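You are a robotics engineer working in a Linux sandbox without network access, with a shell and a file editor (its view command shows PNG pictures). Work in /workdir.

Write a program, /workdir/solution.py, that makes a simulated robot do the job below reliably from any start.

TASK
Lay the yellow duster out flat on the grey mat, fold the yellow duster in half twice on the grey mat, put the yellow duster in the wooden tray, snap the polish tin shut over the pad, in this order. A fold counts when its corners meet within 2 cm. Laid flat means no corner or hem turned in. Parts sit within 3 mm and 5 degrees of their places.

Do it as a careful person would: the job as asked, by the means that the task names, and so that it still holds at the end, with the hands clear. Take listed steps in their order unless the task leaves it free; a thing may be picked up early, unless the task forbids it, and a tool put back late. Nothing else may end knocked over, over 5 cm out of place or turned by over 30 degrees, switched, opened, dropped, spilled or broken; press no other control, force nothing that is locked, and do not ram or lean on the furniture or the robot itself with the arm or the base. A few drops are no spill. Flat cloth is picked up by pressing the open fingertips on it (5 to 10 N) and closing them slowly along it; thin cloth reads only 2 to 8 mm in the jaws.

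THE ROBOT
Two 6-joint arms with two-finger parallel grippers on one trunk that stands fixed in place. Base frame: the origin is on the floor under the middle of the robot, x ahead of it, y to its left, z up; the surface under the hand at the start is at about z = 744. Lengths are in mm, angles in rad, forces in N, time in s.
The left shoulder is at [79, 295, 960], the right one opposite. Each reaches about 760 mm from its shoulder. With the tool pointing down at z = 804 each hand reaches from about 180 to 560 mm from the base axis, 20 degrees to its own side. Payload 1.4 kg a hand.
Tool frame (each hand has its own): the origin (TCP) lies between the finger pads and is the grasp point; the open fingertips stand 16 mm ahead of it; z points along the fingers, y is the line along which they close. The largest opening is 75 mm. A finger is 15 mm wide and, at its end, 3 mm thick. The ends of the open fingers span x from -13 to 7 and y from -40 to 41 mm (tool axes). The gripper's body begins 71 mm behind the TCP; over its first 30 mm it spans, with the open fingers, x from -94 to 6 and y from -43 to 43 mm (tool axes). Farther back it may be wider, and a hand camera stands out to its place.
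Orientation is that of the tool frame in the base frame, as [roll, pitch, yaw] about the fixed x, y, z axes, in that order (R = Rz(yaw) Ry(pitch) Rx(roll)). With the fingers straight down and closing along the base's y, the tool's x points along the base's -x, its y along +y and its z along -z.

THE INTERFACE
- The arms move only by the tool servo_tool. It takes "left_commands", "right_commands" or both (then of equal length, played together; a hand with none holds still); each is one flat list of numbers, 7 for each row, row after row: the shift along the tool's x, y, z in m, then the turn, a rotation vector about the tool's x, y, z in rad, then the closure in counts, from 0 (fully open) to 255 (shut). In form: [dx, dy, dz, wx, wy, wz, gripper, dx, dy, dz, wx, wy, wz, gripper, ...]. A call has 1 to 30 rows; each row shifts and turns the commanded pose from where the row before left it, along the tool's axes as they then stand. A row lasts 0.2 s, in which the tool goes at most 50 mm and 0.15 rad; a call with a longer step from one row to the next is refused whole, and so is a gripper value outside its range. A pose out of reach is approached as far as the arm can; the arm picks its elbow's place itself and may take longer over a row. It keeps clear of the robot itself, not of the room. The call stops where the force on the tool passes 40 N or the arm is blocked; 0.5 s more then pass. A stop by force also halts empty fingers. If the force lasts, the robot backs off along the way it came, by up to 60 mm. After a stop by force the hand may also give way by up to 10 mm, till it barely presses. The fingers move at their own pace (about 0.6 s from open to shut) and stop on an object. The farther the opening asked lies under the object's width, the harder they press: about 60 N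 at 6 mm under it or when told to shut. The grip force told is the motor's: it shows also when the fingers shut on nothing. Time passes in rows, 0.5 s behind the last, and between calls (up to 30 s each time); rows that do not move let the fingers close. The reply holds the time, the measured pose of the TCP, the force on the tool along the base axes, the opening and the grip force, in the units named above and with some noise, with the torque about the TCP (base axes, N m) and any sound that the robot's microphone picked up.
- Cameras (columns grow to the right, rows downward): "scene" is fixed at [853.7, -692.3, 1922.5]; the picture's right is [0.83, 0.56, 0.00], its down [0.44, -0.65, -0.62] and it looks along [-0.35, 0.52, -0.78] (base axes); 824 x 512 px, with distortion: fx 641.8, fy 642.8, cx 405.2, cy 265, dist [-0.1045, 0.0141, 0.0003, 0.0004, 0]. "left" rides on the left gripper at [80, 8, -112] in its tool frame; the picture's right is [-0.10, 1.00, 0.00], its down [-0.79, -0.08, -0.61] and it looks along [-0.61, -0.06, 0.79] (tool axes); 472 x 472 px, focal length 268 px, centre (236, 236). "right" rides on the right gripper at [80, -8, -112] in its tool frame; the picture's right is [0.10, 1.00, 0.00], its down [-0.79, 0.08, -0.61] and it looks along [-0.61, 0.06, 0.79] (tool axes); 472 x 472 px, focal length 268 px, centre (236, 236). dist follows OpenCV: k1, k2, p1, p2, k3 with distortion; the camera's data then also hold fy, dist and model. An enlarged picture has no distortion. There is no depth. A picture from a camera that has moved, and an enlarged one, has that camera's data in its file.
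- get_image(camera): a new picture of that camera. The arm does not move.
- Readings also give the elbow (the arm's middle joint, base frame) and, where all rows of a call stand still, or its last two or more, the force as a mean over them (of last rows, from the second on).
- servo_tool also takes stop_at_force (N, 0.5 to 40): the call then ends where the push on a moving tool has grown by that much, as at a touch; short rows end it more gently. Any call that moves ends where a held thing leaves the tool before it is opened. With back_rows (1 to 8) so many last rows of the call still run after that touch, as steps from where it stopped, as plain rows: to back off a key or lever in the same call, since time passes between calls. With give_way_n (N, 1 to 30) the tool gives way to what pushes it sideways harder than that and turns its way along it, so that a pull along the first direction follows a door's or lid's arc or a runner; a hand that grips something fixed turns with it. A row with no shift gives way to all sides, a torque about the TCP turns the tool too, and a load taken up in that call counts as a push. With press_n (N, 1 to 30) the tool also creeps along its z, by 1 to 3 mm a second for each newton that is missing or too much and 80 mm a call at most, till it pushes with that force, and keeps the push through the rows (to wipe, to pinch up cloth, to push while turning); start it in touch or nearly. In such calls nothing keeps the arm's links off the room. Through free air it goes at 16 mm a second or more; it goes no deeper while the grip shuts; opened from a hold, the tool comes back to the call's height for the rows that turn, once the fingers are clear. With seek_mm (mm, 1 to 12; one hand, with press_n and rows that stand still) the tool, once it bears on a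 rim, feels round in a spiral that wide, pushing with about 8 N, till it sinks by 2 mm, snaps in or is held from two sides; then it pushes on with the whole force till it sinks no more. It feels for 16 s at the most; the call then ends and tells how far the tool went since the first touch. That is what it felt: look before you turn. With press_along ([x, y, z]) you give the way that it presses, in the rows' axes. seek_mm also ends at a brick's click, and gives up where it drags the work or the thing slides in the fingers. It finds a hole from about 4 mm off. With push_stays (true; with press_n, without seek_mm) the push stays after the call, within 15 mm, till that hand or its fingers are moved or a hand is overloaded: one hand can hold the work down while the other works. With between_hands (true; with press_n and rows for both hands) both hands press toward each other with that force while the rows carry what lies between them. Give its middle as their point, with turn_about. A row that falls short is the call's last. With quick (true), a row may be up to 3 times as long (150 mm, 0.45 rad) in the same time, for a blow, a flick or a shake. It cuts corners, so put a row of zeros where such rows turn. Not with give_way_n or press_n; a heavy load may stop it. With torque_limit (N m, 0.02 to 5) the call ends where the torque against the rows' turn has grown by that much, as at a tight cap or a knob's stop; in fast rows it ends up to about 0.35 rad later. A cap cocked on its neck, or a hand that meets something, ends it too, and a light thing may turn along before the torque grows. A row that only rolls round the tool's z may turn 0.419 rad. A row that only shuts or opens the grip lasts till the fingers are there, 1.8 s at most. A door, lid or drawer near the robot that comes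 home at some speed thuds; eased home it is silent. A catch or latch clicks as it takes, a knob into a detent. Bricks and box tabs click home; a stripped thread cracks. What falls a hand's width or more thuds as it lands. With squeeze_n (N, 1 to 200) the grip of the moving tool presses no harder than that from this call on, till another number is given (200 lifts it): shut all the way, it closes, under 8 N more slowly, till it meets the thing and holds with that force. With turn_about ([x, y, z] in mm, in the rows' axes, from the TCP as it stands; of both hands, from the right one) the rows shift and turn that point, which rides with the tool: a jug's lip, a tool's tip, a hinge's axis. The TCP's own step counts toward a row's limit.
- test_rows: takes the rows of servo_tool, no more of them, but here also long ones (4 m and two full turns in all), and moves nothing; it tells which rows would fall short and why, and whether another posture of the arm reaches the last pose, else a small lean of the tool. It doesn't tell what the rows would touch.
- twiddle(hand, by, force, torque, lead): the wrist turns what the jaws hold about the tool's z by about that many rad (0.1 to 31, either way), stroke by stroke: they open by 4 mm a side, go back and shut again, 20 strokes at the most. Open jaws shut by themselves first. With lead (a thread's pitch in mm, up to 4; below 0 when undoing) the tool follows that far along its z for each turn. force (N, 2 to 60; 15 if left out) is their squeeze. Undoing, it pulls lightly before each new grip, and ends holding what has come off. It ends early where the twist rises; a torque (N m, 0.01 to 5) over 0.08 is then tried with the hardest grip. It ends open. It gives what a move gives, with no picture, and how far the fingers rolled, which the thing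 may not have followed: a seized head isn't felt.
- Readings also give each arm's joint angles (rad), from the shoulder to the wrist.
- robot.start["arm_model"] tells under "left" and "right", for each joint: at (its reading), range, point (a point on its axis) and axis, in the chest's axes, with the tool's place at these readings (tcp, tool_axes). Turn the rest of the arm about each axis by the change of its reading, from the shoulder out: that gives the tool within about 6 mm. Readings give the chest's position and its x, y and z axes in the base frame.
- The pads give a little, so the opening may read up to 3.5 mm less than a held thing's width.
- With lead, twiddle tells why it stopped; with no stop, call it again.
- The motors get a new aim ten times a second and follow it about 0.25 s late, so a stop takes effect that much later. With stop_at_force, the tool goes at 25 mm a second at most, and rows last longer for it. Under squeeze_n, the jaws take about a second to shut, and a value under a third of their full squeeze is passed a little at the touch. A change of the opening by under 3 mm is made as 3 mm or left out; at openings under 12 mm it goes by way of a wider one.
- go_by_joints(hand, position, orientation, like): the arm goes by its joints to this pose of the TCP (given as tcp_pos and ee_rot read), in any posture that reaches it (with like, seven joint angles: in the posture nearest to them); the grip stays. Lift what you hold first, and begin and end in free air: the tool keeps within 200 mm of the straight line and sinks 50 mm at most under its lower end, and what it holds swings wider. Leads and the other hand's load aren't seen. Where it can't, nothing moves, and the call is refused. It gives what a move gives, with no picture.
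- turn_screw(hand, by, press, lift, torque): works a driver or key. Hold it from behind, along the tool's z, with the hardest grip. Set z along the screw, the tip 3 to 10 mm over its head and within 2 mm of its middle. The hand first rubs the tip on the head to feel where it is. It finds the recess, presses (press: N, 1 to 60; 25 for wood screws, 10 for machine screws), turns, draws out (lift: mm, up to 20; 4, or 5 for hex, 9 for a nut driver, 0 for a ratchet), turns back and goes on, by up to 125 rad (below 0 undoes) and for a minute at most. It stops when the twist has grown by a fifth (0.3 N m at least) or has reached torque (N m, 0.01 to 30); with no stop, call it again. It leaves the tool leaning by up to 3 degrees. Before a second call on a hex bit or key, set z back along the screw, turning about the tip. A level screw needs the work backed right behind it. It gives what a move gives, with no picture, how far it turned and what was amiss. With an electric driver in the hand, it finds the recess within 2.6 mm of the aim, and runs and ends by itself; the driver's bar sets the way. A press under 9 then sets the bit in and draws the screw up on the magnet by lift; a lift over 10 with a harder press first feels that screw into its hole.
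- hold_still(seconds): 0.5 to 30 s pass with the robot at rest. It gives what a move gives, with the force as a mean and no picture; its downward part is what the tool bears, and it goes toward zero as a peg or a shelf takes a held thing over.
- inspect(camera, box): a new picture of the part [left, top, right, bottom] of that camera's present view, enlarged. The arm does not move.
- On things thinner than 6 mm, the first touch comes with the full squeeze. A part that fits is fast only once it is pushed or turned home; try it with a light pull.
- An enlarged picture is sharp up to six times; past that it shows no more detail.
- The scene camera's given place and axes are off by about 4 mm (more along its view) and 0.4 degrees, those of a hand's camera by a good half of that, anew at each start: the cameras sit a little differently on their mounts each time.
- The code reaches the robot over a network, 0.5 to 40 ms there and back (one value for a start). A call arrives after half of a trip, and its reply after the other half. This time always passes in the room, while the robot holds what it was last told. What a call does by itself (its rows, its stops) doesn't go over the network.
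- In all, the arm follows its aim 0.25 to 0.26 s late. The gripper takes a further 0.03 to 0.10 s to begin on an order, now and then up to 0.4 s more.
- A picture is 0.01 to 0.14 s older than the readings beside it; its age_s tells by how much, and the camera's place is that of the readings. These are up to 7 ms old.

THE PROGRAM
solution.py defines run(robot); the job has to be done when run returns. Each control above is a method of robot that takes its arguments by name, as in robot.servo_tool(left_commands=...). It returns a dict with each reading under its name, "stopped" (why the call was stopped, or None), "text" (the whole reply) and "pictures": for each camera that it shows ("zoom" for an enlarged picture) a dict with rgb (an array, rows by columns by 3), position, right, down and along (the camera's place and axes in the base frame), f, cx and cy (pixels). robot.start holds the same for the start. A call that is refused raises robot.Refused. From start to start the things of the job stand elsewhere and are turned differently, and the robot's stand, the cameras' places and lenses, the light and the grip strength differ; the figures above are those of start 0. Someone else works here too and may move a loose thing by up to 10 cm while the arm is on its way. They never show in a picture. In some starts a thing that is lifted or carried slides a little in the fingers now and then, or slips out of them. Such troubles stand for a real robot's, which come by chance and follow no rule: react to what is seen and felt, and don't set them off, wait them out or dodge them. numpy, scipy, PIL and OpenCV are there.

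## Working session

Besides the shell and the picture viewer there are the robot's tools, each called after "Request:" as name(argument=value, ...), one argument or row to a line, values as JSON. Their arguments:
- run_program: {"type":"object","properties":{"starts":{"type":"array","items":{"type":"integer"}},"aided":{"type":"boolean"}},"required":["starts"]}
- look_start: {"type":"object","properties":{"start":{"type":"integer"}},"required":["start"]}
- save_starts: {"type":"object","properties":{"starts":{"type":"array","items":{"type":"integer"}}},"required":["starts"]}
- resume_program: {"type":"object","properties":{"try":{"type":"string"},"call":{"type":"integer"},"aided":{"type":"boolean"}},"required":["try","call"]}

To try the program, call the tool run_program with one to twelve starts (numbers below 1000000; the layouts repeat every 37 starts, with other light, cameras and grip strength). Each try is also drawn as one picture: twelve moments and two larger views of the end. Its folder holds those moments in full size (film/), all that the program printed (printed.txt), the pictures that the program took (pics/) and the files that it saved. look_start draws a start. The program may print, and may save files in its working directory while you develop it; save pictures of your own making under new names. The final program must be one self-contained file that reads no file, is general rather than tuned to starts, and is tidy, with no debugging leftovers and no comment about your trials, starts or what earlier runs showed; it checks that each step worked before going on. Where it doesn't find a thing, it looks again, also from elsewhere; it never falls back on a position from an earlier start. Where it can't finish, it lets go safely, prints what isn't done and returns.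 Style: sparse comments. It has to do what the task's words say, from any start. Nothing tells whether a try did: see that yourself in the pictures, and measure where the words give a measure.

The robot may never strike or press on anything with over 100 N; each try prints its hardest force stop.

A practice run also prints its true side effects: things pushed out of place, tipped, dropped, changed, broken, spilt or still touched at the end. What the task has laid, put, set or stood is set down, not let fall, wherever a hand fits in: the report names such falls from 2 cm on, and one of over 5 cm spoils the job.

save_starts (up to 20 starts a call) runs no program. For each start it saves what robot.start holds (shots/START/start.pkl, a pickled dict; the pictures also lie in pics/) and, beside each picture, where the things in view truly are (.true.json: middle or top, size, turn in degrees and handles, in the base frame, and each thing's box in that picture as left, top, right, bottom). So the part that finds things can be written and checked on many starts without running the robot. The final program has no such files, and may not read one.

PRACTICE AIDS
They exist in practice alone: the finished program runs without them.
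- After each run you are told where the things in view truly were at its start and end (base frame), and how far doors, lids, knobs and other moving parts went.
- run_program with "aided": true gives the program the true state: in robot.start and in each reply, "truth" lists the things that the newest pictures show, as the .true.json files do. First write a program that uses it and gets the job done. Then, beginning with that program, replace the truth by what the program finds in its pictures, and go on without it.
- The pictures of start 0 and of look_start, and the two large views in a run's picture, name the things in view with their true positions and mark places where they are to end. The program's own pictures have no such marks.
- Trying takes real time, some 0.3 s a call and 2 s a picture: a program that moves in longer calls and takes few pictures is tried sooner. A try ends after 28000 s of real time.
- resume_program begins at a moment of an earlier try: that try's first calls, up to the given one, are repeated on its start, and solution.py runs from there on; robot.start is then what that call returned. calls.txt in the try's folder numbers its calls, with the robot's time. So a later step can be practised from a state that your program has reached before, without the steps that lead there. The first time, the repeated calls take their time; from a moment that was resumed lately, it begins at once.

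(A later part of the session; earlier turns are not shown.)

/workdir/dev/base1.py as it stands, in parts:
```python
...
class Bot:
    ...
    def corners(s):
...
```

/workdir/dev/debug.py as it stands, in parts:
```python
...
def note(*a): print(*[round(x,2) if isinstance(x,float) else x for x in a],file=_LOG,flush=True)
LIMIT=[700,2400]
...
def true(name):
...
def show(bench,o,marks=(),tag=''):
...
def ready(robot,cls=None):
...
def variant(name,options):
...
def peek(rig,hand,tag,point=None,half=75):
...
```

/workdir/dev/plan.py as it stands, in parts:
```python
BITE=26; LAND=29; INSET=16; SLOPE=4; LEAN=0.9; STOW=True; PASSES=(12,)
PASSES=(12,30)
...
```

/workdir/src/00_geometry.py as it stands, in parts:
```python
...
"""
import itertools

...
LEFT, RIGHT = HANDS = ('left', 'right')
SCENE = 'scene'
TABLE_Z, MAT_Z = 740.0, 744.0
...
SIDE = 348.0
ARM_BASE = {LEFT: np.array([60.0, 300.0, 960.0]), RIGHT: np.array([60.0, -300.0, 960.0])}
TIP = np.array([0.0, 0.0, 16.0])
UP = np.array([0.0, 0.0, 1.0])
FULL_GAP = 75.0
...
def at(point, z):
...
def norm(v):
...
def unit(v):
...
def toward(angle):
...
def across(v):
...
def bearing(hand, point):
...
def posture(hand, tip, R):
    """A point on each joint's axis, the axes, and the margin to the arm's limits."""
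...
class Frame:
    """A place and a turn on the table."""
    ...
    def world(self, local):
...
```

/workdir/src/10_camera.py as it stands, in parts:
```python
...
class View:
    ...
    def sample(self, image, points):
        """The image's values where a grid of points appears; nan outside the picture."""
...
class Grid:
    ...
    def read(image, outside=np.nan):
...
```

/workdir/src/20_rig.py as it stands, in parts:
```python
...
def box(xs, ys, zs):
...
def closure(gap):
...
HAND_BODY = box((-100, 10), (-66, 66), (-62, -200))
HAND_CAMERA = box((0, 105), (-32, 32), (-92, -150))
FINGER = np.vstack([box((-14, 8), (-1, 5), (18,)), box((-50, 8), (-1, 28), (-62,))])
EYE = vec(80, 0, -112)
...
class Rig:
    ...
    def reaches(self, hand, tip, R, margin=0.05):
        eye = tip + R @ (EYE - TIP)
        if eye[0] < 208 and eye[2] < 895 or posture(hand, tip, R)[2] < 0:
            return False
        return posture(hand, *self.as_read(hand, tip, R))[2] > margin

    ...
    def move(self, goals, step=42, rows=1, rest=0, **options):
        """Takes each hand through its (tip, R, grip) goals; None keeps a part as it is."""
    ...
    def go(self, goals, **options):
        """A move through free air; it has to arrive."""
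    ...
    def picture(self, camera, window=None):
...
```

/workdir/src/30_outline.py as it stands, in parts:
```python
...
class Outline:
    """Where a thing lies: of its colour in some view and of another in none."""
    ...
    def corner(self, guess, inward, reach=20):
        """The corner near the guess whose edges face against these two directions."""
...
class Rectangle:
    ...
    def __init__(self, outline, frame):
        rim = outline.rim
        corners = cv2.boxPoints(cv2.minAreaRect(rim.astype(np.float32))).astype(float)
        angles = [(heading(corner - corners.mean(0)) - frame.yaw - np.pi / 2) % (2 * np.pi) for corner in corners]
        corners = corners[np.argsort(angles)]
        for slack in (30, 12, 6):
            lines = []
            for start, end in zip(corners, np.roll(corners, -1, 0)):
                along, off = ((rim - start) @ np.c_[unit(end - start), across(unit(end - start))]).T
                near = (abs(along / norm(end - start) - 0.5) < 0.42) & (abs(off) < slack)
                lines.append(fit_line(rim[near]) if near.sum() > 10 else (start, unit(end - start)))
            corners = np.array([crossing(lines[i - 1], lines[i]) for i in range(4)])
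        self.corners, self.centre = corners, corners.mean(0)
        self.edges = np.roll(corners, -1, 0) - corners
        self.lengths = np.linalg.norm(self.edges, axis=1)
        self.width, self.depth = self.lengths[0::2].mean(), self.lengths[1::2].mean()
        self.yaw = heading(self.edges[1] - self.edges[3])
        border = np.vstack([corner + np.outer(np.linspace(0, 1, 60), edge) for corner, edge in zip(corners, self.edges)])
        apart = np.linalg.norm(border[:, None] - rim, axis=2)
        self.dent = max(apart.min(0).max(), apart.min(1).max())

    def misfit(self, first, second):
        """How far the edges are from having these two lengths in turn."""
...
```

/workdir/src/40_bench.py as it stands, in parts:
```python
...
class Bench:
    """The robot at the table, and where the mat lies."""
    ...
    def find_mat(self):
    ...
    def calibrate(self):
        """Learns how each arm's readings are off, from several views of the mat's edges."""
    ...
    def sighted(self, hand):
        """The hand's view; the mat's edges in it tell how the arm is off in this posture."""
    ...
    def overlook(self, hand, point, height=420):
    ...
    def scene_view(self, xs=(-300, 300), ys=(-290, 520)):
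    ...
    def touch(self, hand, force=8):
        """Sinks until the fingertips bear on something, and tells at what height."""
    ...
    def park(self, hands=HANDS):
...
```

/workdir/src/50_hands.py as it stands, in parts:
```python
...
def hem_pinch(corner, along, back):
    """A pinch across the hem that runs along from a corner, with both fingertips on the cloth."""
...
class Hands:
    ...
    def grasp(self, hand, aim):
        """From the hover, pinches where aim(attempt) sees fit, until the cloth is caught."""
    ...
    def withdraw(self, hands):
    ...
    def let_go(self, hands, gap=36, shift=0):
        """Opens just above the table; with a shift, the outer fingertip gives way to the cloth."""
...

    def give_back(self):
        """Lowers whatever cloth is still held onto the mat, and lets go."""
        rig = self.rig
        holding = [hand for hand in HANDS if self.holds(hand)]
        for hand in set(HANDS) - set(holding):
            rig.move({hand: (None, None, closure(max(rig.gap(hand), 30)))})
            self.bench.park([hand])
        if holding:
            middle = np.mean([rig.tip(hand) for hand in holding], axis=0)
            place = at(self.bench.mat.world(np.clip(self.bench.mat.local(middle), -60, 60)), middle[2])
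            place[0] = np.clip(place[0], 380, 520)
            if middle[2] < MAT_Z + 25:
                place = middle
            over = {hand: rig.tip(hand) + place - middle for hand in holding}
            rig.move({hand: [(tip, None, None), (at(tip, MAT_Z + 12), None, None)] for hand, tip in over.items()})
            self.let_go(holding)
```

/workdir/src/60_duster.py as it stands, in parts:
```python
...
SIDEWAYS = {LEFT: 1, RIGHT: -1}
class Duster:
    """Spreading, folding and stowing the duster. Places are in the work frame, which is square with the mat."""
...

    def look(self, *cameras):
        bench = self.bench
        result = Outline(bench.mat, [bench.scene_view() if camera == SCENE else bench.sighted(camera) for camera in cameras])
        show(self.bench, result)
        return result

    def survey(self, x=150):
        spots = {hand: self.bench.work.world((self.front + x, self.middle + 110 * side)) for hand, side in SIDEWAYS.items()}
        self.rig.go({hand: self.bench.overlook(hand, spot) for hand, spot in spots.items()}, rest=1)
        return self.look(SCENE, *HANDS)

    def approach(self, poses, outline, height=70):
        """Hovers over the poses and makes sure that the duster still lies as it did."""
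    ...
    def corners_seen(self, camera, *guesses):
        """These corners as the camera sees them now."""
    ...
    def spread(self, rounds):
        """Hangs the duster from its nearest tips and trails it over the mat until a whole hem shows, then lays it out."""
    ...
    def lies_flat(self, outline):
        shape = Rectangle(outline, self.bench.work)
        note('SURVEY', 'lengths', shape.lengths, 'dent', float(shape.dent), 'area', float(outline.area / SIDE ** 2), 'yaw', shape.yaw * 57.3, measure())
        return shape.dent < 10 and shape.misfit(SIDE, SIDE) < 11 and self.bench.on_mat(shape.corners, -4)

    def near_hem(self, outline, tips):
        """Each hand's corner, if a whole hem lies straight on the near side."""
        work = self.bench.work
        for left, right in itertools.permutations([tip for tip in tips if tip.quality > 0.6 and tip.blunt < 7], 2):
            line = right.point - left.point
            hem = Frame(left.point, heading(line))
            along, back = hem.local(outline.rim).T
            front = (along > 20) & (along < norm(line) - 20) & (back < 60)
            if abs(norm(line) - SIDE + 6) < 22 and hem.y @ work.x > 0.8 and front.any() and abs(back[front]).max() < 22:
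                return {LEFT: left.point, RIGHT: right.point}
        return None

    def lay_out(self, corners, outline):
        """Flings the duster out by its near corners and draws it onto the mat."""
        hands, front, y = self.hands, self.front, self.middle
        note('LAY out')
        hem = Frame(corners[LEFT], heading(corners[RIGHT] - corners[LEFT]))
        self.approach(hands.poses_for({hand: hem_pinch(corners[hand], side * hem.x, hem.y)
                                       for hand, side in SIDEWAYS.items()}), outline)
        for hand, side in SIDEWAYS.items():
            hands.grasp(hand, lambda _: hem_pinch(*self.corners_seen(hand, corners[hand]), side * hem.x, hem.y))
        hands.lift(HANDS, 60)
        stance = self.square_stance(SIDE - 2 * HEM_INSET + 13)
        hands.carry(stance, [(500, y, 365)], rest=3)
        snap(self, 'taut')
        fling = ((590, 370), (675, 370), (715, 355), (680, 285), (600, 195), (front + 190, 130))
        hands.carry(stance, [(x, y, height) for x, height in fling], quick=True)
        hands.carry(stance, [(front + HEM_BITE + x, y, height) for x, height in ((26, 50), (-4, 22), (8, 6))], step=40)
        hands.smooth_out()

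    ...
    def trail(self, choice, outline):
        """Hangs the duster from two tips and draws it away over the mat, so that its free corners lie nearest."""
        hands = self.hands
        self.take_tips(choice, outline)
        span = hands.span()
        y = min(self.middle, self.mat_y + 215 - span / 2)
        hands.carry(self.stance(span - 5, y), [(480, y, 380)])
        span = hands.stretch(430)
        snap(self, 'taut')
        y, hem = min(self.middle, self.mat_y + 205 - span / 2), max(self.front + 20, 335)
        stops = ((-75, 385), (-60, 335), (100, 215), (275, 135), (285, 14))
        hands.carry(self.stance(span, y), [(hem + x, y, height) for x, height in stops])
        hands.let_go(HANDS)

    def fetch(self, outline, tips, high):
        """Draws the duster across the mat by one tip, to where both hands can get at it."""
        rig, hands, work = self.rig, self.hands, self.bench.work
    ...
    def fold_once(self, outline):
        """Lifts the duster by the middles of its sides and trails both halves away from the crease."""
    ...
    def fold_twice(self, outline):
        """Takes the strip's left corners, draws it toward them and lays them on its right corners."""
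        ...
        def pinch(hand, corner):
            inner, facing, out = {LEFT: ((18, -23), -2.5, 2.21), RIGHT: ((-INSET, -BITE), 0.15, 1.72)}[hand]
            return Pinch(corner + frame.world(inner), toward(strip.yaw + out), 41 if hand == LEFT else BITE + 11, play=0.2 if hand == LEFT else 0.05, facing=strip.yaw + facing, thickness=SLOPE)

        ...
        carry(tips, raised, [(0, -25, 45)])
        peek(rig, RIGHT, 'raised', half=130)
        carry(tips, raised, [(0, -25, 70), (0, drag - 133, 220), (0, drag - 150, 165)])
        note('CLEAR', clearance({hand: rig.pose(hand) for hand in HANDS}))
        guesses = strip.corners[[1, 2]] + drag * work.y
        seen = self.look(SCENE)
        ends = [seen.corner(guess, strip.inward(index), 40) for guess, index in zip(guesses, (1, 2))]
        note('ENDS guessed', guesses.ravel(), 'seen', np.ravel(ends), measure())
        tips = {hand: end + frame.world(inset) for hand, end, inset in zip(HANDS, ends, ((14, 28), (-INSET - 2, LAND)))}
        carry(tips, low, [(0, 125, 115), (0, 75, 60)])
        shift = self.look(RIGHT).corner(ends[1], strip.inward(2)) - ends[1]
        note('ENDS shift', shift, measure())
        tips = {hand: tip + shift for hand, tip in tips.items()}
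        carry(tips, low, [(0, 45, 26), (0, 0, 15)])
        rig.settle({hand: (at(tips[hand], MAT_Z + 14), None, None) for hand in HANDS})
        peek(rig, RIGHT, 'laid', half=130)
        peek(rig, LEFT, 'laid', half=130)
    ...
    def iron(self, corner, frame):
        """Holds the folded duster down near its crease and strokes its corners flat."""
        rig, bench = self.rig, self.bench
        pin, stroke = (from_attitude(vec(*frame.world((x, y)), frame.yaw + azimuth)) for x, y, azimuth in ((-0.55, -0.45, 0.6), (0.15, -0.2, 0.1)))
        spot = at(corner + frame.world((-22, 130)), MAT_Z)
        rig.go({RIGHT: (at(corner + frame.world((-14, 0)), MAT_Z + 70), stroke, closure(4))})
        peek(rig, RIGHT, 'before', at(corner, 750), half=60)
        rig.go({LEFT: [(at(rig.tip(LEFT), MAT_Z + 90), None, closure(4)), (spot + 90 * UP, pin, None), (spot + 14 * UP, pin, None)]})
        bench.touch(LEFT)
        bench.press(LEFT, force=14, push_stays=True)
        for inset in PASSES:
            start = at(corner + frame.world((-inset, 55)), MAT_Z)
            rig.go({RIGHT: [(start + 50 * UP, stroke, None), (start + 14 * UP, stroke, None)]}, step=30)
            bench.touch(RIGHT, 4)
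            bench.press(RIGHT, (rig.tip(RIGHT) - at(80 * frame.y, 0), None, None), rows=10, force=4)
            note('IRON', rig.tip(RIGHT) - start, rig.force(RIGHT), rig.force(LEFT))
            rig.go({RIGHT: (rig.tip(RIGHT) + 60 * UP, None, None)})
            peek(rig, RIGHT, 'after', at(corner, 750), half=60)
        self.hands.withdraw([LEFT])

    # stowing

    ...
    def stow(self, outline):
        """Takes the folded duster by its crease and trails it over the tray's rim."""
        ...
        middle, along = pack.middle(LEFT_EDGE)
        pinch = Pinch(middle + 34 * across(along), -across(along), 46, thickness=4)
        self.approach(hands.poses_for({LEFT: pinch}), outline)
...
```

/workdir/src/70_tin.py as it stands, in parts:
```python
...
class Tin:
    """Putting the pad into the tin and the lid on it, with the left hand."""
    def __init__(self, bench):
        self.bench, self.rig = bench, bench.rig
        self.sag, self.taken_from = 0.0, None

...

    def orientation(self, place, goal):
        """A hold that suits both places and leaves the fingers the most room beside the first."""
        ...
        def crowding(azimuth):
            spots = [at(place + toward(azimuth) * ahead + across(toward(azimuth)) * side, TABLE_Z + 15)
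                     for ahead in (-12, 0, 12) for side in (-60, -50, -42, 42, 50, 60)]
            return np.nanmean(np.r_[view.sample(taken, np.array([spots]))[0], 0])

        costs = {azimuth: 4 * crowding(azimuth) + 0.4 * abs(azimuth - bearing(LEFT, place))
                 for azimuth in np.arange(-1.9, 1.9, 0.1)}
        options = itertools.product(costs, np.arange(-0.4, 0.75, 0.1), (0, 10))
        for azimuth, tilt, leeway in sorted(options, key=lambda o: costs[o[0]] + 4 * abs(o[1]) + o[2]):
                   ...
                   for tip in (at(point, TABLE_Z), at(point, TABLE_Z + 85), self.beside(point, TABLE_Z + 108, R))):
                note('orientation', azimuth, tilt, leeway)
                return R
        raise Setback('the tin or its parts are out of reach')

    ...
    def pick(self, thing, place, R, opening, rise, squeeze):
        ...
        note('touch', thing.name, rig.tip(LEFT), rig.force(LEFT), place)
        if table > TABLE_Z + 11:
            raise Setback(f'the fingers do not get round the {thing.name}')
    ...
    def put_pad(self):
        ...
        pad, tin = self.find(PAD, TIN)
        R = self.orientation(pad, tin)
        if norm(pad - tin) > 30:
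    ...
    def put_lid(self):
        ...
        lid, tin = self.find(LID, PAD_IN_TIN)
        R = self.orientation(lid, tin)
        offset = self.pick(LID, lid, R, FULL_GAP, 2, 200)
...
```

View /workdir/view/a.jpg

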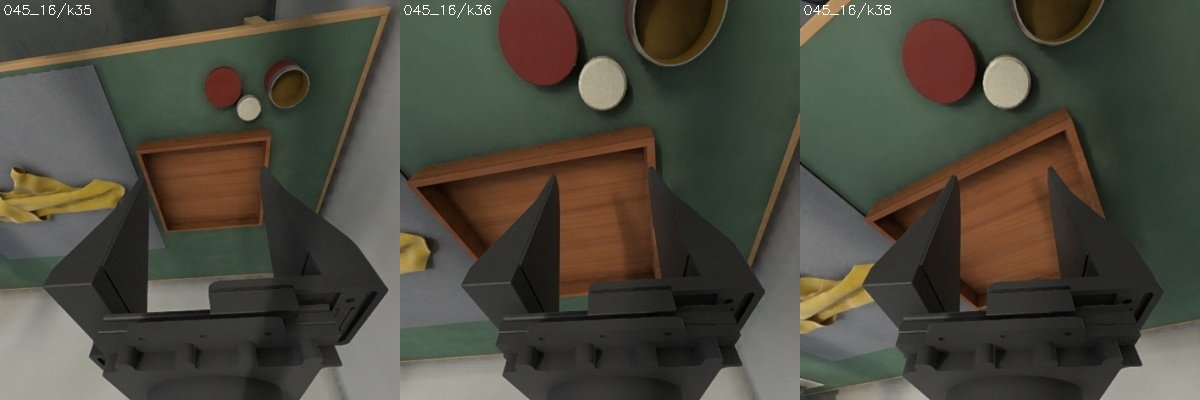

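```bash
cd /workdir; cp -r src src_048; python3 - <<'E'
import re
def sub(f,a,b,n=1):
    s=open(f).read(); assert s.count(a)>=1,(f,a); open(f,'w').write(s.replace(a,b) if n==0 else s.replace(a,b,n))
R='src/20_rig.py'
sub(R,"""        eye = tip + R @ (EYE - TIP)
        if eye[0] < 208 and eye[2] < 895 or posture(hand, tip, R)[2] < 0:
""","""        parts = tip + (np.vstack([EYE, PALM]) - TIP) @ R.T
        if ((parts[:, 0] < [208] + [186] * len(PALM)) & (parts[:, 2] < 895)).any() or posture(hand, tip, R)[2] < 0:
""")
sub(R,"HAND_CAMERA =","PALM = box((-94, 6), (-43, 43), (-71,))\nHAND_CAMERA =")
T='src/70_tin.py'
sub(T,"self.sag, self.taken_from = 0.0, None","self.sag, self.taken_from, self.holds_tried = 0.0, None, []")
sub(T,"def orientation(self, place, goal):","def orientation(self, place, goal, opening):")
sub(T,"""            spots = [at(place + toward(azimuth) * ahead + across(toward(azimuth)) * side, TABLE_Z + 15)
                     for ahead in (-12, 0, 12) for side in (-60, -50, -42, 42, 50, 60)]
            return np.nanmean(np.r_[view.sample(taken, np.array([spots]))[0], 0])

        costs = {azimuth: 4 * crowding(azimuth) + 0.4 * abs(azimuth - bearing(LEFT, place))
                 for azimuth in np.arange(-1.9, 1.9, 0.1)}
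""","""            spots = [at(Frame(place, azimuth).world((ahead, side * (opening / 2 + out))), TABLE_Z + 14)
                     for ahead in (-8, 3, 14) for side in (-1, 1) for out in (0, 5, 10, 20)]
            return np.nanmean(np.r_[view.sample(taken, np.array([spots]))[0], 0])

        def repeats(azimuth):
            return sum(norm(place - spot) < 15 and abs(azimuth - old) < 0.35 for spot, old in self.holds_tried)

        costs = {azimuth: 8 * crowding(azimuth) + 0.4 * abs(azimuth - bearing(LEFT, place)) + repeats(azimuth)
                 for azimuth in np.arange(-1.9, 1.9, 0.1)}
""")
sub(T,"""                note('orientation', azimuth, tilt, leeway)
""","""                note('orientation', azimuth, tilt, leeway)
                self.holds_tried.append((place, azimuth))
""")
sub(T,"R = self.orientation(pad, tin)","R = self.orientation(pad, tin, 58)")
sub(T,"R = self.orientation(lid, tin)","R = self.orientation(lid, tin, FULL_GAP)")
sub(T,"if table > TABLE_Z + 11:","if table > TABLE_Z + 7:")

O='src/30_outline.py'
sub(O,"""        self.dent = max(apart.min(0).max(), apart.min(1).max())
""","""        self.dent = max(apart.min(0)[outline.sure].max(initial=0), apart.min(1)[outline.sure[apart.argmin(1)]].max(initial=0))
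""")
sub(O,"(abs(off) < slack)\n","(abs(off) < slack) & outline.sure\n")

D='src/60_duster.py'
sub(D,"""        return self.look(SCENE, *HANDS)

    def approach""","""        outline = self.look(SCENE, *HANDS)
        if outline.sure.mean() < 0.97:
            hidden = outline.rim[~outline.sure]
            spots = {hand: max(hidden, key=lambda point: side * point[1]) for hand, side in SIDEWAYS.items()}
            hand = min(HANDS, key=lambda hand: norm(spots[hand] - ARM_BASE[hand][:2]))
            self.bench.park(set(HANDS) - {hand})
            self.rig.go({hand: self.bench.overlook(hand, (spots[hand] + outline.centre) / 2 - [70, 0])}, rest=1)
            outline = self.look(SCENE, hand, besides=outline.views)
        return outline

    def approach""")
sub(D,"""    def look(self, *cameras):
        bench = self.bench
        result = Outline(bench.mat, [bench.scene_view() if camera == SCENE else bench.sighted(camera) for camera in cameras])
        show(self.bench, result)
        return result
""","""    def look(self, *cameras, besides=()):
        bench = self.bench
        views = [bench.scene_view() if camera == SCENE else bench.sighted(camera) for camera in cameras]
        outline = Outline(bench.mat, [*besides, *views])
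        show(self.bench, outline)
        return outline
""")
sub(D,"if outline.sure.mean() < 0.97:","if outline.sure.mean() < 0.97 and outline.area > 0.9 * SIDE ** 2:")
sub(D,"[tip for tip in tips if tip.quality > 0.6 and tip.blunt < 7], 2)","[tip for tip in tips if tip.angle < 2.2], 2)")
sub(D,"""            if abs(norm(line) - SIDE + 6) < 22 and hem.y @ work.x > 0.8 and front.any() and abs(back[front]).max() < 22:
                return {LEFT: left.point, RIGHT: right.point}
        return None
""","""            if abs(norm(line) - SIDE + 10) < 26 and hem.y @ work.x > 0.8 and front.any() and abs(back[front]).max() < 24:
                sides = along[(back > 30) & (back < 70)]
                if len(sides) and abs(sides.min()) < 24 and abs(sides.max() - norm(line)) < 24:
                    return {hand: outline.corner(tip.point, np.array([side * hem.x, hem.y]))
                            for tip, (hand, side) in zip((left, right), SIDEWAYS.items())}
        return None
""")
sub(D,"""            hands.grasp(hand, lambda _: hem_pinch(*self.corners_seen(hand, corners[hand]), side * hem.x, hem.y))
""","""            edges = np.array([side * hem.x, hem.y])
            hands.grasp(hand, lambda _: hem_pinch(self.look(hand).corner(corners[hand], edges), *edges))
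""")
sub(D,"""[(hem + x, y, height) for x, height in stops])
        hands.let_go(HANDS)
""","""[(hem + x, y, height) for x, height in stops])
        released(self, 'before')
        hands.stroke_apart(variant('release', 'ab'))
        released(self, 'after')
""")
sub(D,"        self.hands.withdraw([LEFT])\n\n    # stowing","        rig.go({LEFT: [(rig.tip(LEFT) + height * UP, None, None) for height in (14, 90)]}, step=14)\n        peek(rig, RIGHT, 'unpinned', at(corner, 750), half=60)\n\n    # stowing")
sub(D,"return shape.dent < 10 and shape.misfit(SIDE, SIDE) < 11 and","return shape.dent < 16 and shape.misfit(SIDE, SIDE) < 13 and")
H='src/50_hands.py'
sub(H,"    def give_back(self):","""    def stroke_apart(self, kind):
        \"\"\"Lets go and strokes outward over the pinched tips, which keep a curl otherwise.\"\"\"
        rig = self.rig
        apart = at(unit((rig.tip(LEFT) - rig.tip(RIGHT))[:2]), 0)
        ways = {LEFT: apart, RIGHT: -apart}
        if kind == 'b':
            rig.move({hand: [(None, None, closure(30)), (rig.tip(hand) + 30 * UP, None, None),
                             (rig.tip(hand) + 30 * UP - 35 * way, None, closure(5)), (rig.tip(hand) - 35 * way, None, None)]
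                      for hand, way in ways.items()}, rows=2)
        for hand in HANDS:
            self.bench.touch(hand, 5)
        if kind == 'a':
            rig.move({hand: (None, None, closure(12)) for hand in HANDS}, rows=3)
        rig.move({hand: (rig.tip(hand) + (45 if kind == 'a' else 75) * way, None, None) for hand, way in ways.items()}, rows=8, press_n=5)
        rig.move({hand: (rig.tip(hand) + 70 * UP, None, None) for hand in HANDS})

    def give_back(self):""")
s=open(D).read()
s=s.replace("(-INSET, -BITE)","(-16, -26)").replace("41 if hand == LEFT else BITE + 11","41 if hand == LEFT else 37").replace("thickness=SLOPE","thickness=4").replace("(LEAN, ","(0.9, ").replace("(-INSET - 2, LAND)","(-18, 29)").replace("for inset in PASSES:","for inset in (12,):")
open(D,'w').write(s)
E
cat >> dev/debug.py <<'E'
def released(b,tag):
    b.rig.picture(SCENE,[0,0,824,512]) if 0 else b.rig.picture(SCENE)
    d=true('yellow duster')
    if not d: return
    C=np.array(d['own_corners'])
    if tag=='before':
        _S['held']=[int(np.argmin(np.linalg.norm(C-b.rig.tip(h),axis=1))) for h in HANDS]
        _S['dist']=[int(norm(C[i]-b.rig.tip(h))) for i,h in zip(_S['held'],HANDS)]; _S['C']=C
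    else: note('RELEASED dist',_S['dist'],'z',[int(C[i,2]-744) for i in _S['held']],'moved',[(C[i]-_S['C'][i])[:2].astype(int).tolist() for i in _S['held']])
E
cat > src/80_run.py <<'E'
# ---------------------------------------------------------------- the job

def tried(times, step, recover):
    """Runs a step until it works."""
    for left in reversed(range(times)):
        try:
            return step()
        except Setback as setback:
            note('SETBACK', setback)
            recover()
            if not left:
                raise


class Job:
    STEPS = ('laying the duster out', 'folding it', 'putting it in the tray', 'putting the pad in the tin',
             'snapping the tin shut')

    def __init__(self, robot):
        self.bench, self.done = Bench(robot), 0

    def get_ready(self):
        self.bench.find_mat()
        self.bench.calibrate()

    def do_duster(self):
        duster = Duster(self.bench)

        def whole():
            self.done = 0
            outline = duster.spread(ROUNDS)
            self.done = 1
            outline = duster.fold_twice(duster.fold_once(outline))
            self.done = 2
            duster.stow(outline)
            self.done = 3

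        tried(TIMES, whole, duster.hands.give_back)

    def do_tin(self):
        tin = Tin(self.bench)
        self.bench.park([RIGHT])
        for step in (tin.put_pad, tin.put_lid):
            tried(5, step, tin.give_back)
            self.done += 1


def run(robot):
    job = Job(robot)
    try:
        tried(2, job.get_ready, job.bench.park)
        job.do_duster()
        job.do_tin()
        print('Done.')
    except (Setback, robot.Refused) as trouble:
        print(f'Not done: {", ".join(Job.STEPS[job.done:])} ({trouble}).')
    with contextlib.suppress(Setback, robot.Refused):
        job.bench.park()
E
sed -i 's/^import itertools/import contextlib\nimport itertools/' src/00_geometry.py
cat > dev/x9.py <<'E'
ROUNDS,TIMES=10,1
def main(robot):
    LIMIT[:]=[1100,1500]
    j=Job.__new__(Job); j.bench=ready(robot); j.done=0
    try: j.do_duster()
    except Setback as e: note('GAVE UP',e); j.bench.park()
    if TIN_TOO: j.do_tin()
TIN_TOO=False
E
dev/build.sh dev/x9.py
```

```text
(no output)
```

Request:
run_program(
  starts=[0,1,2,3,4,5,9,10,16,19,29,22],
  aided=true,
)

```text
start 0: the program ran to its end; ended at 257 s after 216 calls; force stops 0; side effects: none; picture: runs/049_start0/film.png
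truly, at the start (base frame, mm): yellow duster middle [376.0, 24.0, 762.0], its own corners [[350.0, 71.0, 746.0], [274.0, -15.0, 731.0], [392.0, 24.0, 775.0], [497.0, 88.0, 741.0]], 29% lying open; grey mat top [545.0, -175.0, 744.0], turned -90.0 degrees; wooden tray top [560.0, 220.0, 746.0], turned -90.0 degrees; polish tin middle [387.0, 241.0, 763.0], turned -81.0 degrees; round pad middle [351.0, 147.0, 748.0], turned 101.0 degrees; polish tin lid middle [346.0, 335.0, 746.0], turned -28.0 degrees; wooden tray middle [560.0, 220.0, 755.0], turned -90.0 degrees
truly, at the end (base frame, mm): yellow duster middle [583.0, 164.0, 758.0], its own corners [[677.0, 68.0, 753.0], [532.0, 269.0, 747.0], [648.0, 96.0, 742.0], [673.0, 85.0, 748.0]], 28% lying open; grey mat top [545.0, -175.0, 744.0], turned -90.0 degrees; wooden tray top [560.0, 220.0, 746.0], turned -90.0 degrees; polish tin middle [387.0, 241.0, 763.0], turned -81.0 degrees; round pad middle [351.0, 147.0, 748.0], turned 101.0 degrees; polish tin lid middle [346.0, 335.0, 746.0], turned -28.0 degrees; wooden tray middle [560.0, 220.0, 755.0], turned -90.0 degrees; left chest side middle [545.0, -555.0, 813.0], turned -90.0 degrees; chest cover board middle [395.0, -615.0, 757.0], turned -90.0 degrees; chest partition middle [545.0, -615.0, 796.0], turned -90.0 degrees

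start 1: the program ran to its end; ended at 420 s after 337 calls; force stops 0; side effects: none; picture: runs/049_start1/film.png
truly, at the start (base frame, mm): yellow duster middle [459.0, -40.0, 766.0], its own corners [[419.0, -21.0, 749.0], [383.0, -115.0, 747.0], [460.0, -57.0, 791.0], [523.0, 47.0, 785.0]], 26% lying open; grey mat top [595.0, -225.0, 744.0], turned -90.0 degrees; wooden tray top [610.0, 170.0, 746.0], turned -90.0 degrees; polish tin middle [435.0, 135.0, 763.0], turned -71.0 degrees; round pad middle [362.0, 67.0, 748.0], turned -17.0 degrees; polish tin lid middle [422.0, 259.0, 746.0], turned -117.0 degrees; wooden tray middle [610.0, 170.0, 755.0], turned -90.0 degrees
truly, at the end (base frame, mm): yellow duster middle [582.0, -143.0, 746.0], its own corners [[644.0, 25.0, 747.0], [628.0, -254.0, 747.0], [436.0, -336.0, 745.0], [413.0, 3.0, 745.0]], 77% lying open; grey mat top [595.0, -225.0, 744.0], turned -90.0 degrees; wooden tray top [616.0, 199.0, 746.0], turned -93.0 degrees; polish tin middle [435.0, 135.0, 763.0], turned -71.0 degrees; round pad middle [362.0, 67.0, 748.0], turned -17.0 degrees; polish tin lid middle [422.0, 259.0, 746.0], turned -117.0 degrees; wooden tray middle [616.0, 199.0, 755.0], turned -93.0 degrees

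start 2: the program ran to its end; ended at 281 s after 237 calls; force stops 0; side effects: none; picture: runs/049_start2/film.png
truly, at the start (base frame, mm): yellow duster middle [457.0, -2.0, 767.0], its own corners [[429.0, 36.0, 748.0], [360.0, -41.0, 756.0], [452.0, -18.0, 803.0], [579.0, 76.0, 747.0]], 26% lying open; grey mat top [545.0, -125.0, 744.0], turned -90.0 degrees; wooden tray top [560.0, 270.0, 746.0], turned -90.0 degrees; polish tin middle [365.0, 301.0, 763.0], turned 13.0 degrees; round pad middle [383.0, 193.0, 748.0], turned -48.0 degrees; polish tin lid middle [382.0, 429.0, 746.0], turned 132.0 degrees; wooden tray middle [560.0, 270.0, 755.0], turned -90.0 degrees
truly, at the end (base frame, mm): yellow duster middle [551.0, 293.0, 751.0], its own corners [[627.0, 202.0, 754.0], [625.0, 198.0, 748.0], [634.0, 218.0, 761.0], [616.0, 219.0, 750.0]], 25% lying open; grey mat top [545.0, -125.0, 744.0], turned -90.0 degrees; wooden tray top [559.0, 272.0, 746.0], turned -90.0 degrees; polish tin middle [365.0, 301.0, 763.0], turned 13.0 degrees; round pad middle [383.0, 193.0, 748.0], turned -48.0 degrees; polish tin lid middle [382.0, 429.0, 746.0], turned 132.0 degrees; wooden tray middle [559.0, 272.0, 755.0], turned -90.0 degrees; left chest side middle [545.0, -505.0, 813.0], turned -90.0 degrees; chest cover board middle [395.0, -565.0, 757.0], turned -90.0 degrees; chest partition middle [545.0, -565.0, 796.0], turned -90.0 degrees

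start 3: the program ran to its end; ended at 454 s after 367 calls; force stops 0; side effects: none; picture: runs/049_start3/film.png
truly, at the start (base frame, mm): yellow duster middle [429.0, -57.0, 765.0], its own corners [[398.0, -18.0, 746.0], [331.0, -108.0, 746.0], [433.0, -54.0, 776.0], [549.0, -18.0, 746.0]], 25% lying open; grey mat top [495.0, -175.0, 744.0], turned -90.0 degrees; wooden tray top [510.0, 220.0, 746.0], turned -90.0 degrees; polish tin middle [269.0, 237.0, 763.0], turned -148.0 degrees; round pad middle [338.0, 120.0, 748.0], turned 163.0 degrees; polish tin lid middle [333.0, 366.0, 746.0], turned 95.0 degrees; wooden tray middle [510.0, 220.0, 755.0], turned -90.0 degrees
truly, at the end (base frame, mm): yellow duster middle [542.0, -80.0, 746.0], its own corners [[364.0, 59.0, 761.0], [406.0, -283.0, 750.0], [640.0, -233.0, 748.0], [597.0, 93.0, 747.0]], 82% lying open; grey mat top [495.0, -175.0, 744.0], turned -90.0 degrees; wooden tray top [504.0, 234.0, 746.0], turned -87.0 degrees; polish tin middle [269.0, 237.0, 763.0], turned -148.0 degrees; round pad middle [338.0, 120.0, 748.0], turned 163.0 degrees; polish tin lid middle [333.0, 366.0, 746.0], turned 95.0 degrees; wooden tray middle [504.0, 234.0, 755.0], turned -87.0 degrees; left chest side middle [495.0, -555.0, 813.0], turned -90.0 degrees; chest cover board middle [345.0, -615.0, 757.0], turned -90.0 degrees; chest partition middle [495.0, -615.0, 796.0], turned -90.0 degrees

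start 4: the program ran to its end; ended at 441 s after 354 calls; force stops 0; side effects: none; picture: runs/049_start4/film.png
truly, at the start (base frame, mm): yellow duster middle [446.0, -37.0, 766.0], its own corners [[408.0, 0.0, 745.0], [347.0, -96.0, 750.0], [481.0, -39.0, 785.0], [552.0, 23.0, 745.0]], 27% lying open; grey mat top [545.0, -225.0, 744.0], turned -90.0 degrees; wooden tray top [560.0, 170.0, 746.0], turned -90.0 degrees; polish tin middle [394.0, 84.0, 763.0], turned 6.0 degrees; round pad middle [335.0, 321.0, 748.0], turned 94.0 degrees; polish tin lid middle [376.0, 245.0, 746.0], turned -91.0 degrees; wooden tray middle [560.0, 170.0, 755.0], turned -90.0 degrees
truly, at the end (base frame, mm): yellow duster middle [548.0, -230.0, 750.0], its own corners [[513.0, -35.0, 753.0], [417.0, -354.0, 745.0], [637.0, -407.0, 750.0], [604.0, -108.0, 746.0]], 63% lying open; grey mat top [545.0, -225.0, 744.0], turned -90.0 degrees; wooden tray top [560.0, 170.0, 746.0], turned -90.0 degrees; polish tin middle [394.0, 84.0, 763.0], turned 6.0 degrees; round pad middle [335.0, 321.0, 748.0], turned 94.0 degrees; polish tin lid middle [376.0, 245.0, 746.0], turned -91.0 degrees; wooden tray middle [560.0, 170.0, 755.0], turned -90.0 degrees; left chest side middle [545.0, -605.0, 813.0], turned -90.0 degrees

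start 5: the program ran to its end; ended at 271 s after 212 calls; force stops 0; side effects: none; picture: runs/049_start5/film.png
truly, at the start (base frame, mm): yellow duster middle [335.0, 16.0, 763.0], its own corners [[310.0, 67.0, 745.0], [239.0, -24.0, 745.0], [318.0, -130.0, 769.0], [449.0, 93.0, 749.0]], 32% lying open; grey mat top [495.0, -125.0, 744.0], turned -90.0 degrees; wooden tray top [510.0, 270.0, 746.0], turned -90.0 degrees; polish tin middle [334.0, 260.0, 763.0], turned -91.0 degrees; round pad middle [269.0, 171.0, 748.0], turned -172.0 degrees; polish tin lid middle [342.0, 363.0, 746.0], turned -3.0 degrees; wooden tray middle [510.0, 270.0, 755.0], turned -90.0 degrees
truly, at the end (base frame, mm): yellow duster middle [509.0, 296.0, 751.0], its own corners [[598.0, 226.0, 760.0], [577.0, 196.0, 757.0], [576.0, 197.0, 750.0], [574.0, 199.0, 748.0]], 25% lying open; grey mat top [495.0, -125.0, 744.0], turned -90.0 degrees; wooden tray top [510.0, 270.0, 746.0], turned -90.0 degrees; polish tin middle [334.0, 260.0, 763.0], turned -91.0 degrees; round pad middle [269.0, 171.0, 748.0], turned -172.0 degrees; polish tin lid middle [342.0, 363.0, 746.0], turned -3.0 degrees; wooden tray middle [510.0, 270.0, 755.0], turned -90.0 degrees; left chest side middle [495.0, -505.0, 813.0], turned -90.0 degrees; chest cover board middle [345.0, -565.0, 757.0], turned -90.0 degrees; chest partition middle [495.0, -565.0, 796.0], turned -90.0 degrees; right chest side middle [495.0, -625.0, 813.0], turned -90.0 degrees; board holder middle [520.0, -565.0, 751.0], turned -90.0 degrees; chest backboard middle [576.0, -565.0, 789.0], turned -90.0 degrees

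start 9: the program ran to its end; ended at 267 s after 223 calls; force stops 0; side effects: none; picture: runs/049_start9/film.png
truly, at the start (base frame, mm): yellow duster middle [345.0, 156.0, 768.0], its own corners [[300.0, 179.0, 745.0], [281.0, 69.0, 748.0], [360.0, 161.0, 791.0], [415.0, 282.0, 756.0]], 23% lying open; grey mat top [495.0, -75.0, 744.0], turned -90.0 degrees; wooden tray top [510.0, 320.0, 746.0], turned -90.0 degrees; polish tin middle [328.0, 301.0, 763.0], turned -25.0 degrees; round pad middle [285.0, 220.0, 748.0], turned -46.0 degrees; polish tin lid middle [327.0, 412.0, 746.0], turned -157.0 degrees; wooden tray middle [510.0, 320.0, 755.0], turned -90.0 degrees
truly, at the end (base frame, mm): yellow duster middle [502.0, 336.0, 751.0], its own corners [[571.0, 239.0, 764.0], [574.0, 246.0, 747.0], [574.0, 248.0, 749.0], [564.0, 236.0, 763.0]], 25% lying open; grey mat top [495.0, -75.0, 744.0], turned -90.0 degrees; wooden tray top [510.0, 320.0, 746.0], turned -90.0 degrees; polish tin middle [328.0, 301.0, 763.0], turned -25.0 degrees; polish tin lid middle [327.0, 412.0, 746.0], turned -157.0 degrees; wooden tray middle [510.0, 320.0, 755.0], turned -90.0 degrees; left chest side middle [495.0, -455.0, 813.0], turned -90.0 degrees; chest partition middle [495.0, -515.0, 796.0], turned -90.0 degrees; chest cover board middle [345.0, -515.0, 757.0], turned -90.0 degrees; right chest side middle [495.0, -575.0, 813.0], turned -90.0 degrees; board holder middle [520.0, -515.0, 751.0], turned -90.0 degrees; chest backboard middle [576.0, -515.0, 789.0], turned -90.0 degrees

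start 10: the program ran to its end; ended at 406 s after 317 calls; force stops 0; side effects: none; picture: runs/049_start10/film.png
truly, at the start (base frame, mm): yellow duster middle [326.0, -26.0, 766.0], its own corners [[289.0, 23.0, 745.0], [215.0, -69.0, 748.0], [345.0, -32.0, 761.0], [451.0, 49.0, 750.0]], 28% lying open; grey mat top [445.0, -225.0, 744.0], turned -90.0 degrees; wooden tray top [460.0, 170.0, 746.0], turned -90.0 degrees; polish tin middle [265.0, 192.0, 763.0], turned 65.0 degrees; round pad middle [234.0, 77.0, 748.0], turned -95.0 degrees; polish tin lid middle [264.0, 343.0, 746.0], turned 173.0 degrees; wooden tray middle [460.0, 170.0, 755.0], turned -90.0 degrees
truly, at the end (base frame, mm): yellow duster middle [467.0, -166.0, 747.0], its own corners [[369.0, -325.0, 750.0], [619.0, -320.0, 768.0], [641.0, 9.0, 751.0], [296.0, -5.0, 755.0]], 91% lying open; grey mat top [445.0, -225.0, 744.0], turned -90.0 degrees; wooden tray top [460.0, 170.0, 746.0], turned -90.0 degrees; polish tin middle [265.0, 192.0, 763.0], turned 65.0 degrees; round pad middle [234.0, 77.0, 748.0], turned -95.0 degrees; polish tin lid middle [264.0, 343.0, 746.0], turned 173.0 degrees; wooden tray middle [460.0, 170.0, 755.0], turned -90.0 degrees; left chest side middle [445.0, -605.0, 813.0], turned -90.0 degrees; chest partition middle [445.0, -665.0, 796.0], turned -90.0 degrees

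start 16: the program ran to its end; ended at 443 s after 354 calls; force stops 0; side effects: none; picture: runs/049_start16/film.png
truly, at the start (base frame, mm): yellow duster middle [509.0, -31.0, 765.0], its own corners [[468.0, 5.0, 748.0], [428.0, -91.0, 747.0], [493.0, -88.0, 755.0], [621.0, 87.0, 748.0]], 30% lying open; grey mat top [595.0, -125.0, 744.0], turned -90.0 degrees; wooden tray top [610.0, 270.0, 746.0], turned -90.0 degrees; polish tin middle [411.0, 404.0, 763.0], turned 100.0 degrees; round pad middle [409.0, 202.0, 748.0], turned 9.0 degrees; polish tin lid middle [410.0, 313.0, 746.0], turned 39.0 degrees; wooden tray middle [610.0, 270.0, 755.0], turned -90.0 degrees
truly, at the end (base frame, mm): yellow duster middle [630.0, -58.0, 750.0], its own corners [[645.0, 73.0, 746.0], [687.0, -104.0, 761.0], [511.0, -204.0, 745.0], [485.0, 90.0, 745.0]], 65% lying open; grey mat top [595.0, -125.0, 744.0], turned -90.0 degrees; wooden tray top [610.0, 270.0, 746.0], turned -90.0 degrees; polish tin middle [411.0, 404.0, 763.0], turned 100.0 degrees; round pad middle [409.0, 202.0, 748.0], turned 9.0 degrees; polish tin lid middle [410.0, 313.0, 746.0], turned 39.0 degrees; chest cover board middle [445.0, -565.0, 757.0], turned -90.0 degrees; left chest side middle [595.0, -505.0, 813.0], turned -90.0 degrees; wooden tray middle [610.0, 270.0, 755.0], turned -90.0 degrees; chest partition middle [595.0, -565.0, 796.0], turned -90.0 degrees

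start 19: the program ran to its end; ended at 276 s after 224 calls; force stops 0; side effects: none; picture: runs/049_start19/film.png
truly, at the start (base frame, mm): yellow duster middle [484.0, 108.0, 765.0], its own corners [[455.0, 147.0, 750.0], [389.0, 40.0, 748.0], [508.0, 113.0, 778.0], [587.0, 199.0, 779.0]], 25% lying open; grey mat top [595.0, -75.0, 744.0], turned -90.0 degrees; wooden tray top [610.0, 320.0, 746.0], turned -90.0 degrees; polish tin middle [400.0, 286.0, 763.0], turned -21.0 degrees; round pad middle [408.0, 207.0, 748.0], turned -90.0 degrees; polish tin lid middle [428.0, 373.0, 746.0], turned -93.0 degrees; wooden tray middle [610.0, 320.0, 755.0], turned -90.0 degrees
truly, at the end (base frame, mm): yellow duster middle [527.0, -143.0, 748.0], its own corners [[607.0, 29.0, 754.0], [583.0, -311.0, 750.0], [580.0, -327.0, 745.0], [604.0, 27.0, 745.0]], 36% lying open; grey mat top [595.0, -75.0, 744.0], turned -90.0 degrees; wooden tray top [610.0, 330.0, 746.0], turned -89.0 degrees; polish tin middle [400.0, 286.0, 763.0], turned -21.0 degrees; round pad middle [408.0, 207.0, 748.0], turned -90.0 degrees; polish tin lid middle [428.0, 373.0, 746.0], turned -93.0 degrees; chest cover board middle [445.0, -515.0, 757.0], turned -90.0 degrees; left chest side middle [595.0, -455.0, 813.0], turned -90.0 degrees; chest partition middle [595.0, -515.0, 796.0], turned -90.0 degrees; wooden tray middle [610.0, 330.0, 755.0], turned -89.0 degrees; right chest side middle [595.0, -575.0, 813.0], turned -90.0 degrees

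start 29: the program ran to its end; ended at 321 s after 276 calls; force stops 0; side effects: none; picture: runs/049_start29/film.png
truly, at the start (base frame, mm): yellow duster middle [370.0, 11.0, 767.0], its own corners [[338.0, 49.0, 747.0], [275.0, -32.0, 756.0], [410.0, 2.0, 800.0], [467.0, 106.0, 745.0]], 23% lying open; grey mat top [445.0, -125.0, 744.0], turned -90.0 degrees; wooden tray top [460.0, 270.0, 746.0], turned -90.0 degrees; polish tin middle [266.0, 242.0, 763.0], turned 109.0 degrees; round pad middle [274.0, 166.0, 748.0], turned 174.0 degrees; polish tin lid middle [275.0, 406.0, 746.0], turned 97.0 degrees; wooden tray middle [460.0, 270.0, 755.0], turned -90.0 degrees
truly, at the end (base frame, mm): yellow duster middle [444.0, 298.0, 752.0], its own corners [[521.0, 195.0, 747.0], [522.0, 195.0, 750.0], [527.0, 198.0, 749.0], [397.0, 384.0, 784.0]], 26% lying open; grey mat top [445.0, -125.0, 744.0], turned -90.0 degrees; wooden tray top [460.0, 270.0, 746.0], turned -90.0 degrees; polish tin middle [266.0, 242.0, 763.0], turned 109.0 degrees; round pad middle [274.0, 166.0, 748.0], turned 174.0 degrees; polish tin lid middle [275.0, 406.0, 746.0], turned 97.0 degrees; wooden tray middle [460.0, 270.0, 755.0], turned -90.0 degrees; left chest side middle [445.0, -505.0, 813.0], turned -90.0 degrees; chest partition middle [445.0, -565.0, 796.0], turned -90.0 degrees; chest cover board middle [295.0, -565.0, 757.0], turned -90.0 degrees; right chest side middle [445.0, -625.0, 813.0], turned -90.0 degrees; chest backboard middle [527.0, -565.0, 789.0], turned -90.0 degrees; board holder middle [470.0, -565.0, 751.0], turned -90.0 degrees

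start 22: the program ran to its end; ended at 250 s after 216 calls; force stops 0; side effects: none; picture: runs/049_start22/film.png
truly, at the start (base frame, mm): yellow duster middle [405.0, 46.0, 766.0], its own corners [[365.0, 88.0, 745.0], [310.0, -8.0, 748.0], [454.0, 45.0, 778.0], [524.0, 104.0, 745.0]], 25% lying open; grey mat top [495.0, -75.0, 744.0], turned -90.0 degrees; wooden tray top [510.0, 320.0, 746.0], turned -90.0 degrees; polish tin middle [299.0, 344.0, 763.0], turned -150.0 degrees; round pad middle [328.0, 240.0, 748.0], turned -9.0 degrees; polish tin lid middle [304.0, 447.0, 746.0], turned -121.0 degrees; wooden tray middle [510.0, 320.0, 755.0], turned -90.0 degrees
truly, at the end (base frame, mm): yellow duster middle [523.0, 345.0, 752.0], its own corners [[621.0, 300.0, 760.0], [618.0, 282.0, 752.0], [615.0, 262.0, 749.0], [614.0, 263.0, 747.0]], 26% lying open; grey mat top [495.0, -75.0, 744.0], turned -90.0 degrees; wooden tray top [510.0, 320.0, 746.0], turned -90.0 degrees; polish tin middle [299.0, 344.0, 763.0], turned -150.0 degrees; round pad middle [328.0, 240.0, 748.0], turned -9.0 degrees; polish tin lid middle [304.0, 447.0, 746.0], turned -121.0 degrees; wooden tray middle [510.0, 320.0, 755.0], turned -90.0 degrees; left chest side middle [495.0, -455.0, 813.0], turned -90.0 degrees; chest cover board middle [345.0, -515.0, 757.0], turned -90.0 degrees; chest partition middle [495.0, -515.0, 796.0], turned -90.0 degrees; right chest side middle [495.0, -575.0, 813.0], turned -90.0 degrees; board holder middle [520.0, -515.0, 751.0], turned -90.0 degrees; chest backboard middle [576.0, -515.0, 789.0], turned -90.0 degrees
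```

```bash
cd /workdir; for s in 0 1 2 3 4 5 9 10 16 19 29 22; do echo "== $s"; grep -E "^(VARIANT|RELEASED)" runs/049_start$s/log.txt | paste - - | awk '{$1="";$2="";$4="";print}' | tr '\n' ';'; echo; grep -E "SETBACK|Error|FAULT" runs/049_start$s/log.txt | cut -c9-60 | tr '\n' ';'; echo; done; python3 dev/seq.py 049 150 -10 1 3 4 10 16 19
```

```text
== 0
  b  dist [28, 6] z [3, 1] moved [[31, 27], [52, 2]];
e second fold is not neat;
== 1
  b  dist [55, 12] z [1, 1] moved [[11, -19], [-19, -32]];  b  dist [52, 10] z [19, 1] moved [[-18, 45], [-8, 65]];  b  dist [15, 13] z [20, 5] moved [[41, 45], [63, 25]];  b  dist [11, 9] z [-3, 13] moved [[-5, 54], [-2, 28]];  a  dist [19, 8] z [2, 2] moved [[-14, -21], [1, 7]];  b  dist [28, 10] z [3, 3] moved [[2, 69], [-40, 33]];
the duster does not lie flat;
== 2
  b  dist [17, 26] z [1, 18] moved [[21, 19], [-20, -7]];  a  dist [8, 14] z [2, 68] moved [[9, -41], [-7, -50]];

== 3
  b  dist [26, 81] z [2, 3] moved [[30, 40], [-1, 37]];  a  dist [29, 25] z [2, 10] moved [[-2, 3], [-15, -7]];  a  dist [21, 13] z [9, 2] moved [[-1, 51], [33, 42]];  b  dist [69, 27] z [25, 11] moved [[32, 58], [-2, 10]];  b  dist [54, 16] z [24, 3] moved [[11, 62], [19, 18]];  b  dist [23, 19] z [-2, 9] moved [[45, 65], [-7, 61]];  b  dist [36, 15] z [3, 4] moved [[7, 82], [27, 25]];
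the duster does not lie flat;
== 4
  b  dist [45, 29] z [2, 34] moved [[-11, -34], [-11, -62]];  b  dist [24, 11] z [1, 15] moved [[-19, -12], [-22, -63]];  b  dist [24, 20] z [7, 16] moved [[1, 68], [1, 34]];  a  dist [26, 10] z [10, 1] moved [[-11, -20], [6, -5]];  b  dist [31, 21] z [3, 62] moved [[-19, -88], [-1, -87]];  b  dist [32, 34] z [3, 1] moved [[-23, 10], [-4, -60]];  b  dist [24, 18] z [3, 6] moved [[-1, -47], [-1, -58]];  b  dist [27, 29] z [2, 39] moved [[-2, -71], [11, -95]];
the way is out of the left arm's reach;the duster does not lie flat;
== 5
  a  dist [19, 13] z [5, 3] moved [[-38, -33], [6, -40]];
e second fold is not neat;
== 9
  a  dist [6, 41] z [1, 14] moved [[7, 31], [12, 8]];
e second fold is not neat;
== 10
  a  dist [10, 61] z [10, 8] moved [[28, 30], [-21, 68]];  b  dist [24, 30] z [58, 11] moved [[29, 78], [-39, 37]];  b  dist [8, 18] z [19, 45] moved [[16, -58], [-15, -63]];
the duster slipped out of the fingers;the duster does not lie flat;
== 16
  b  dist [6, 36] z [1, 29] moved [[-6, -72], [3, -56]];  a  dist [44, 46] z [1, 1] moved [[-5, -46], [16, -51]];  a  dist [27, 22] z [15, 39] moved [[32, 23], [13, -53]];  a  dist [11, 63] z [5, 16] moved [[-5, -7], [-17, -40]];  b  dist [18, 87] z [13, 17] moved [[-8, -23], [12, 1]];  a  dist [20, 33] z [3, 1] moved [[-7, 40], [9, -14]];  b  dist [14, 43] z [3, 3] moved [[-20, -8], [-11, -97]];  b  dist [15, 35] z [2, 17] moved [[-20, 13], [22, 70]];
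the duster does not lie flat;
== 19
  a  dist [36, 43] z [3, 67] moved [[20, -74], [-9, -68]];  b  dist [55, 33] z [1, 3] moved [[25, 60], [-24, 94]];  b  dist [55, 28] z [-1, 12] moved [[7, 41], [1, 40]];
the arm was stopped on its way;
== 29
  b  dist [15, 17] z [1, 16] moved [[-2, 28], [13, 13]];  a  dist [22, 25] z [2, 8] moved [[-21, 33], [2, 16]];  b  dist [34, 7] z [2, 4] moved [[0, 47], [35, 29]];

== 22
  b  dist [19, 69] z [2, 10] moved [[-30, -46], [43, -66]];
```

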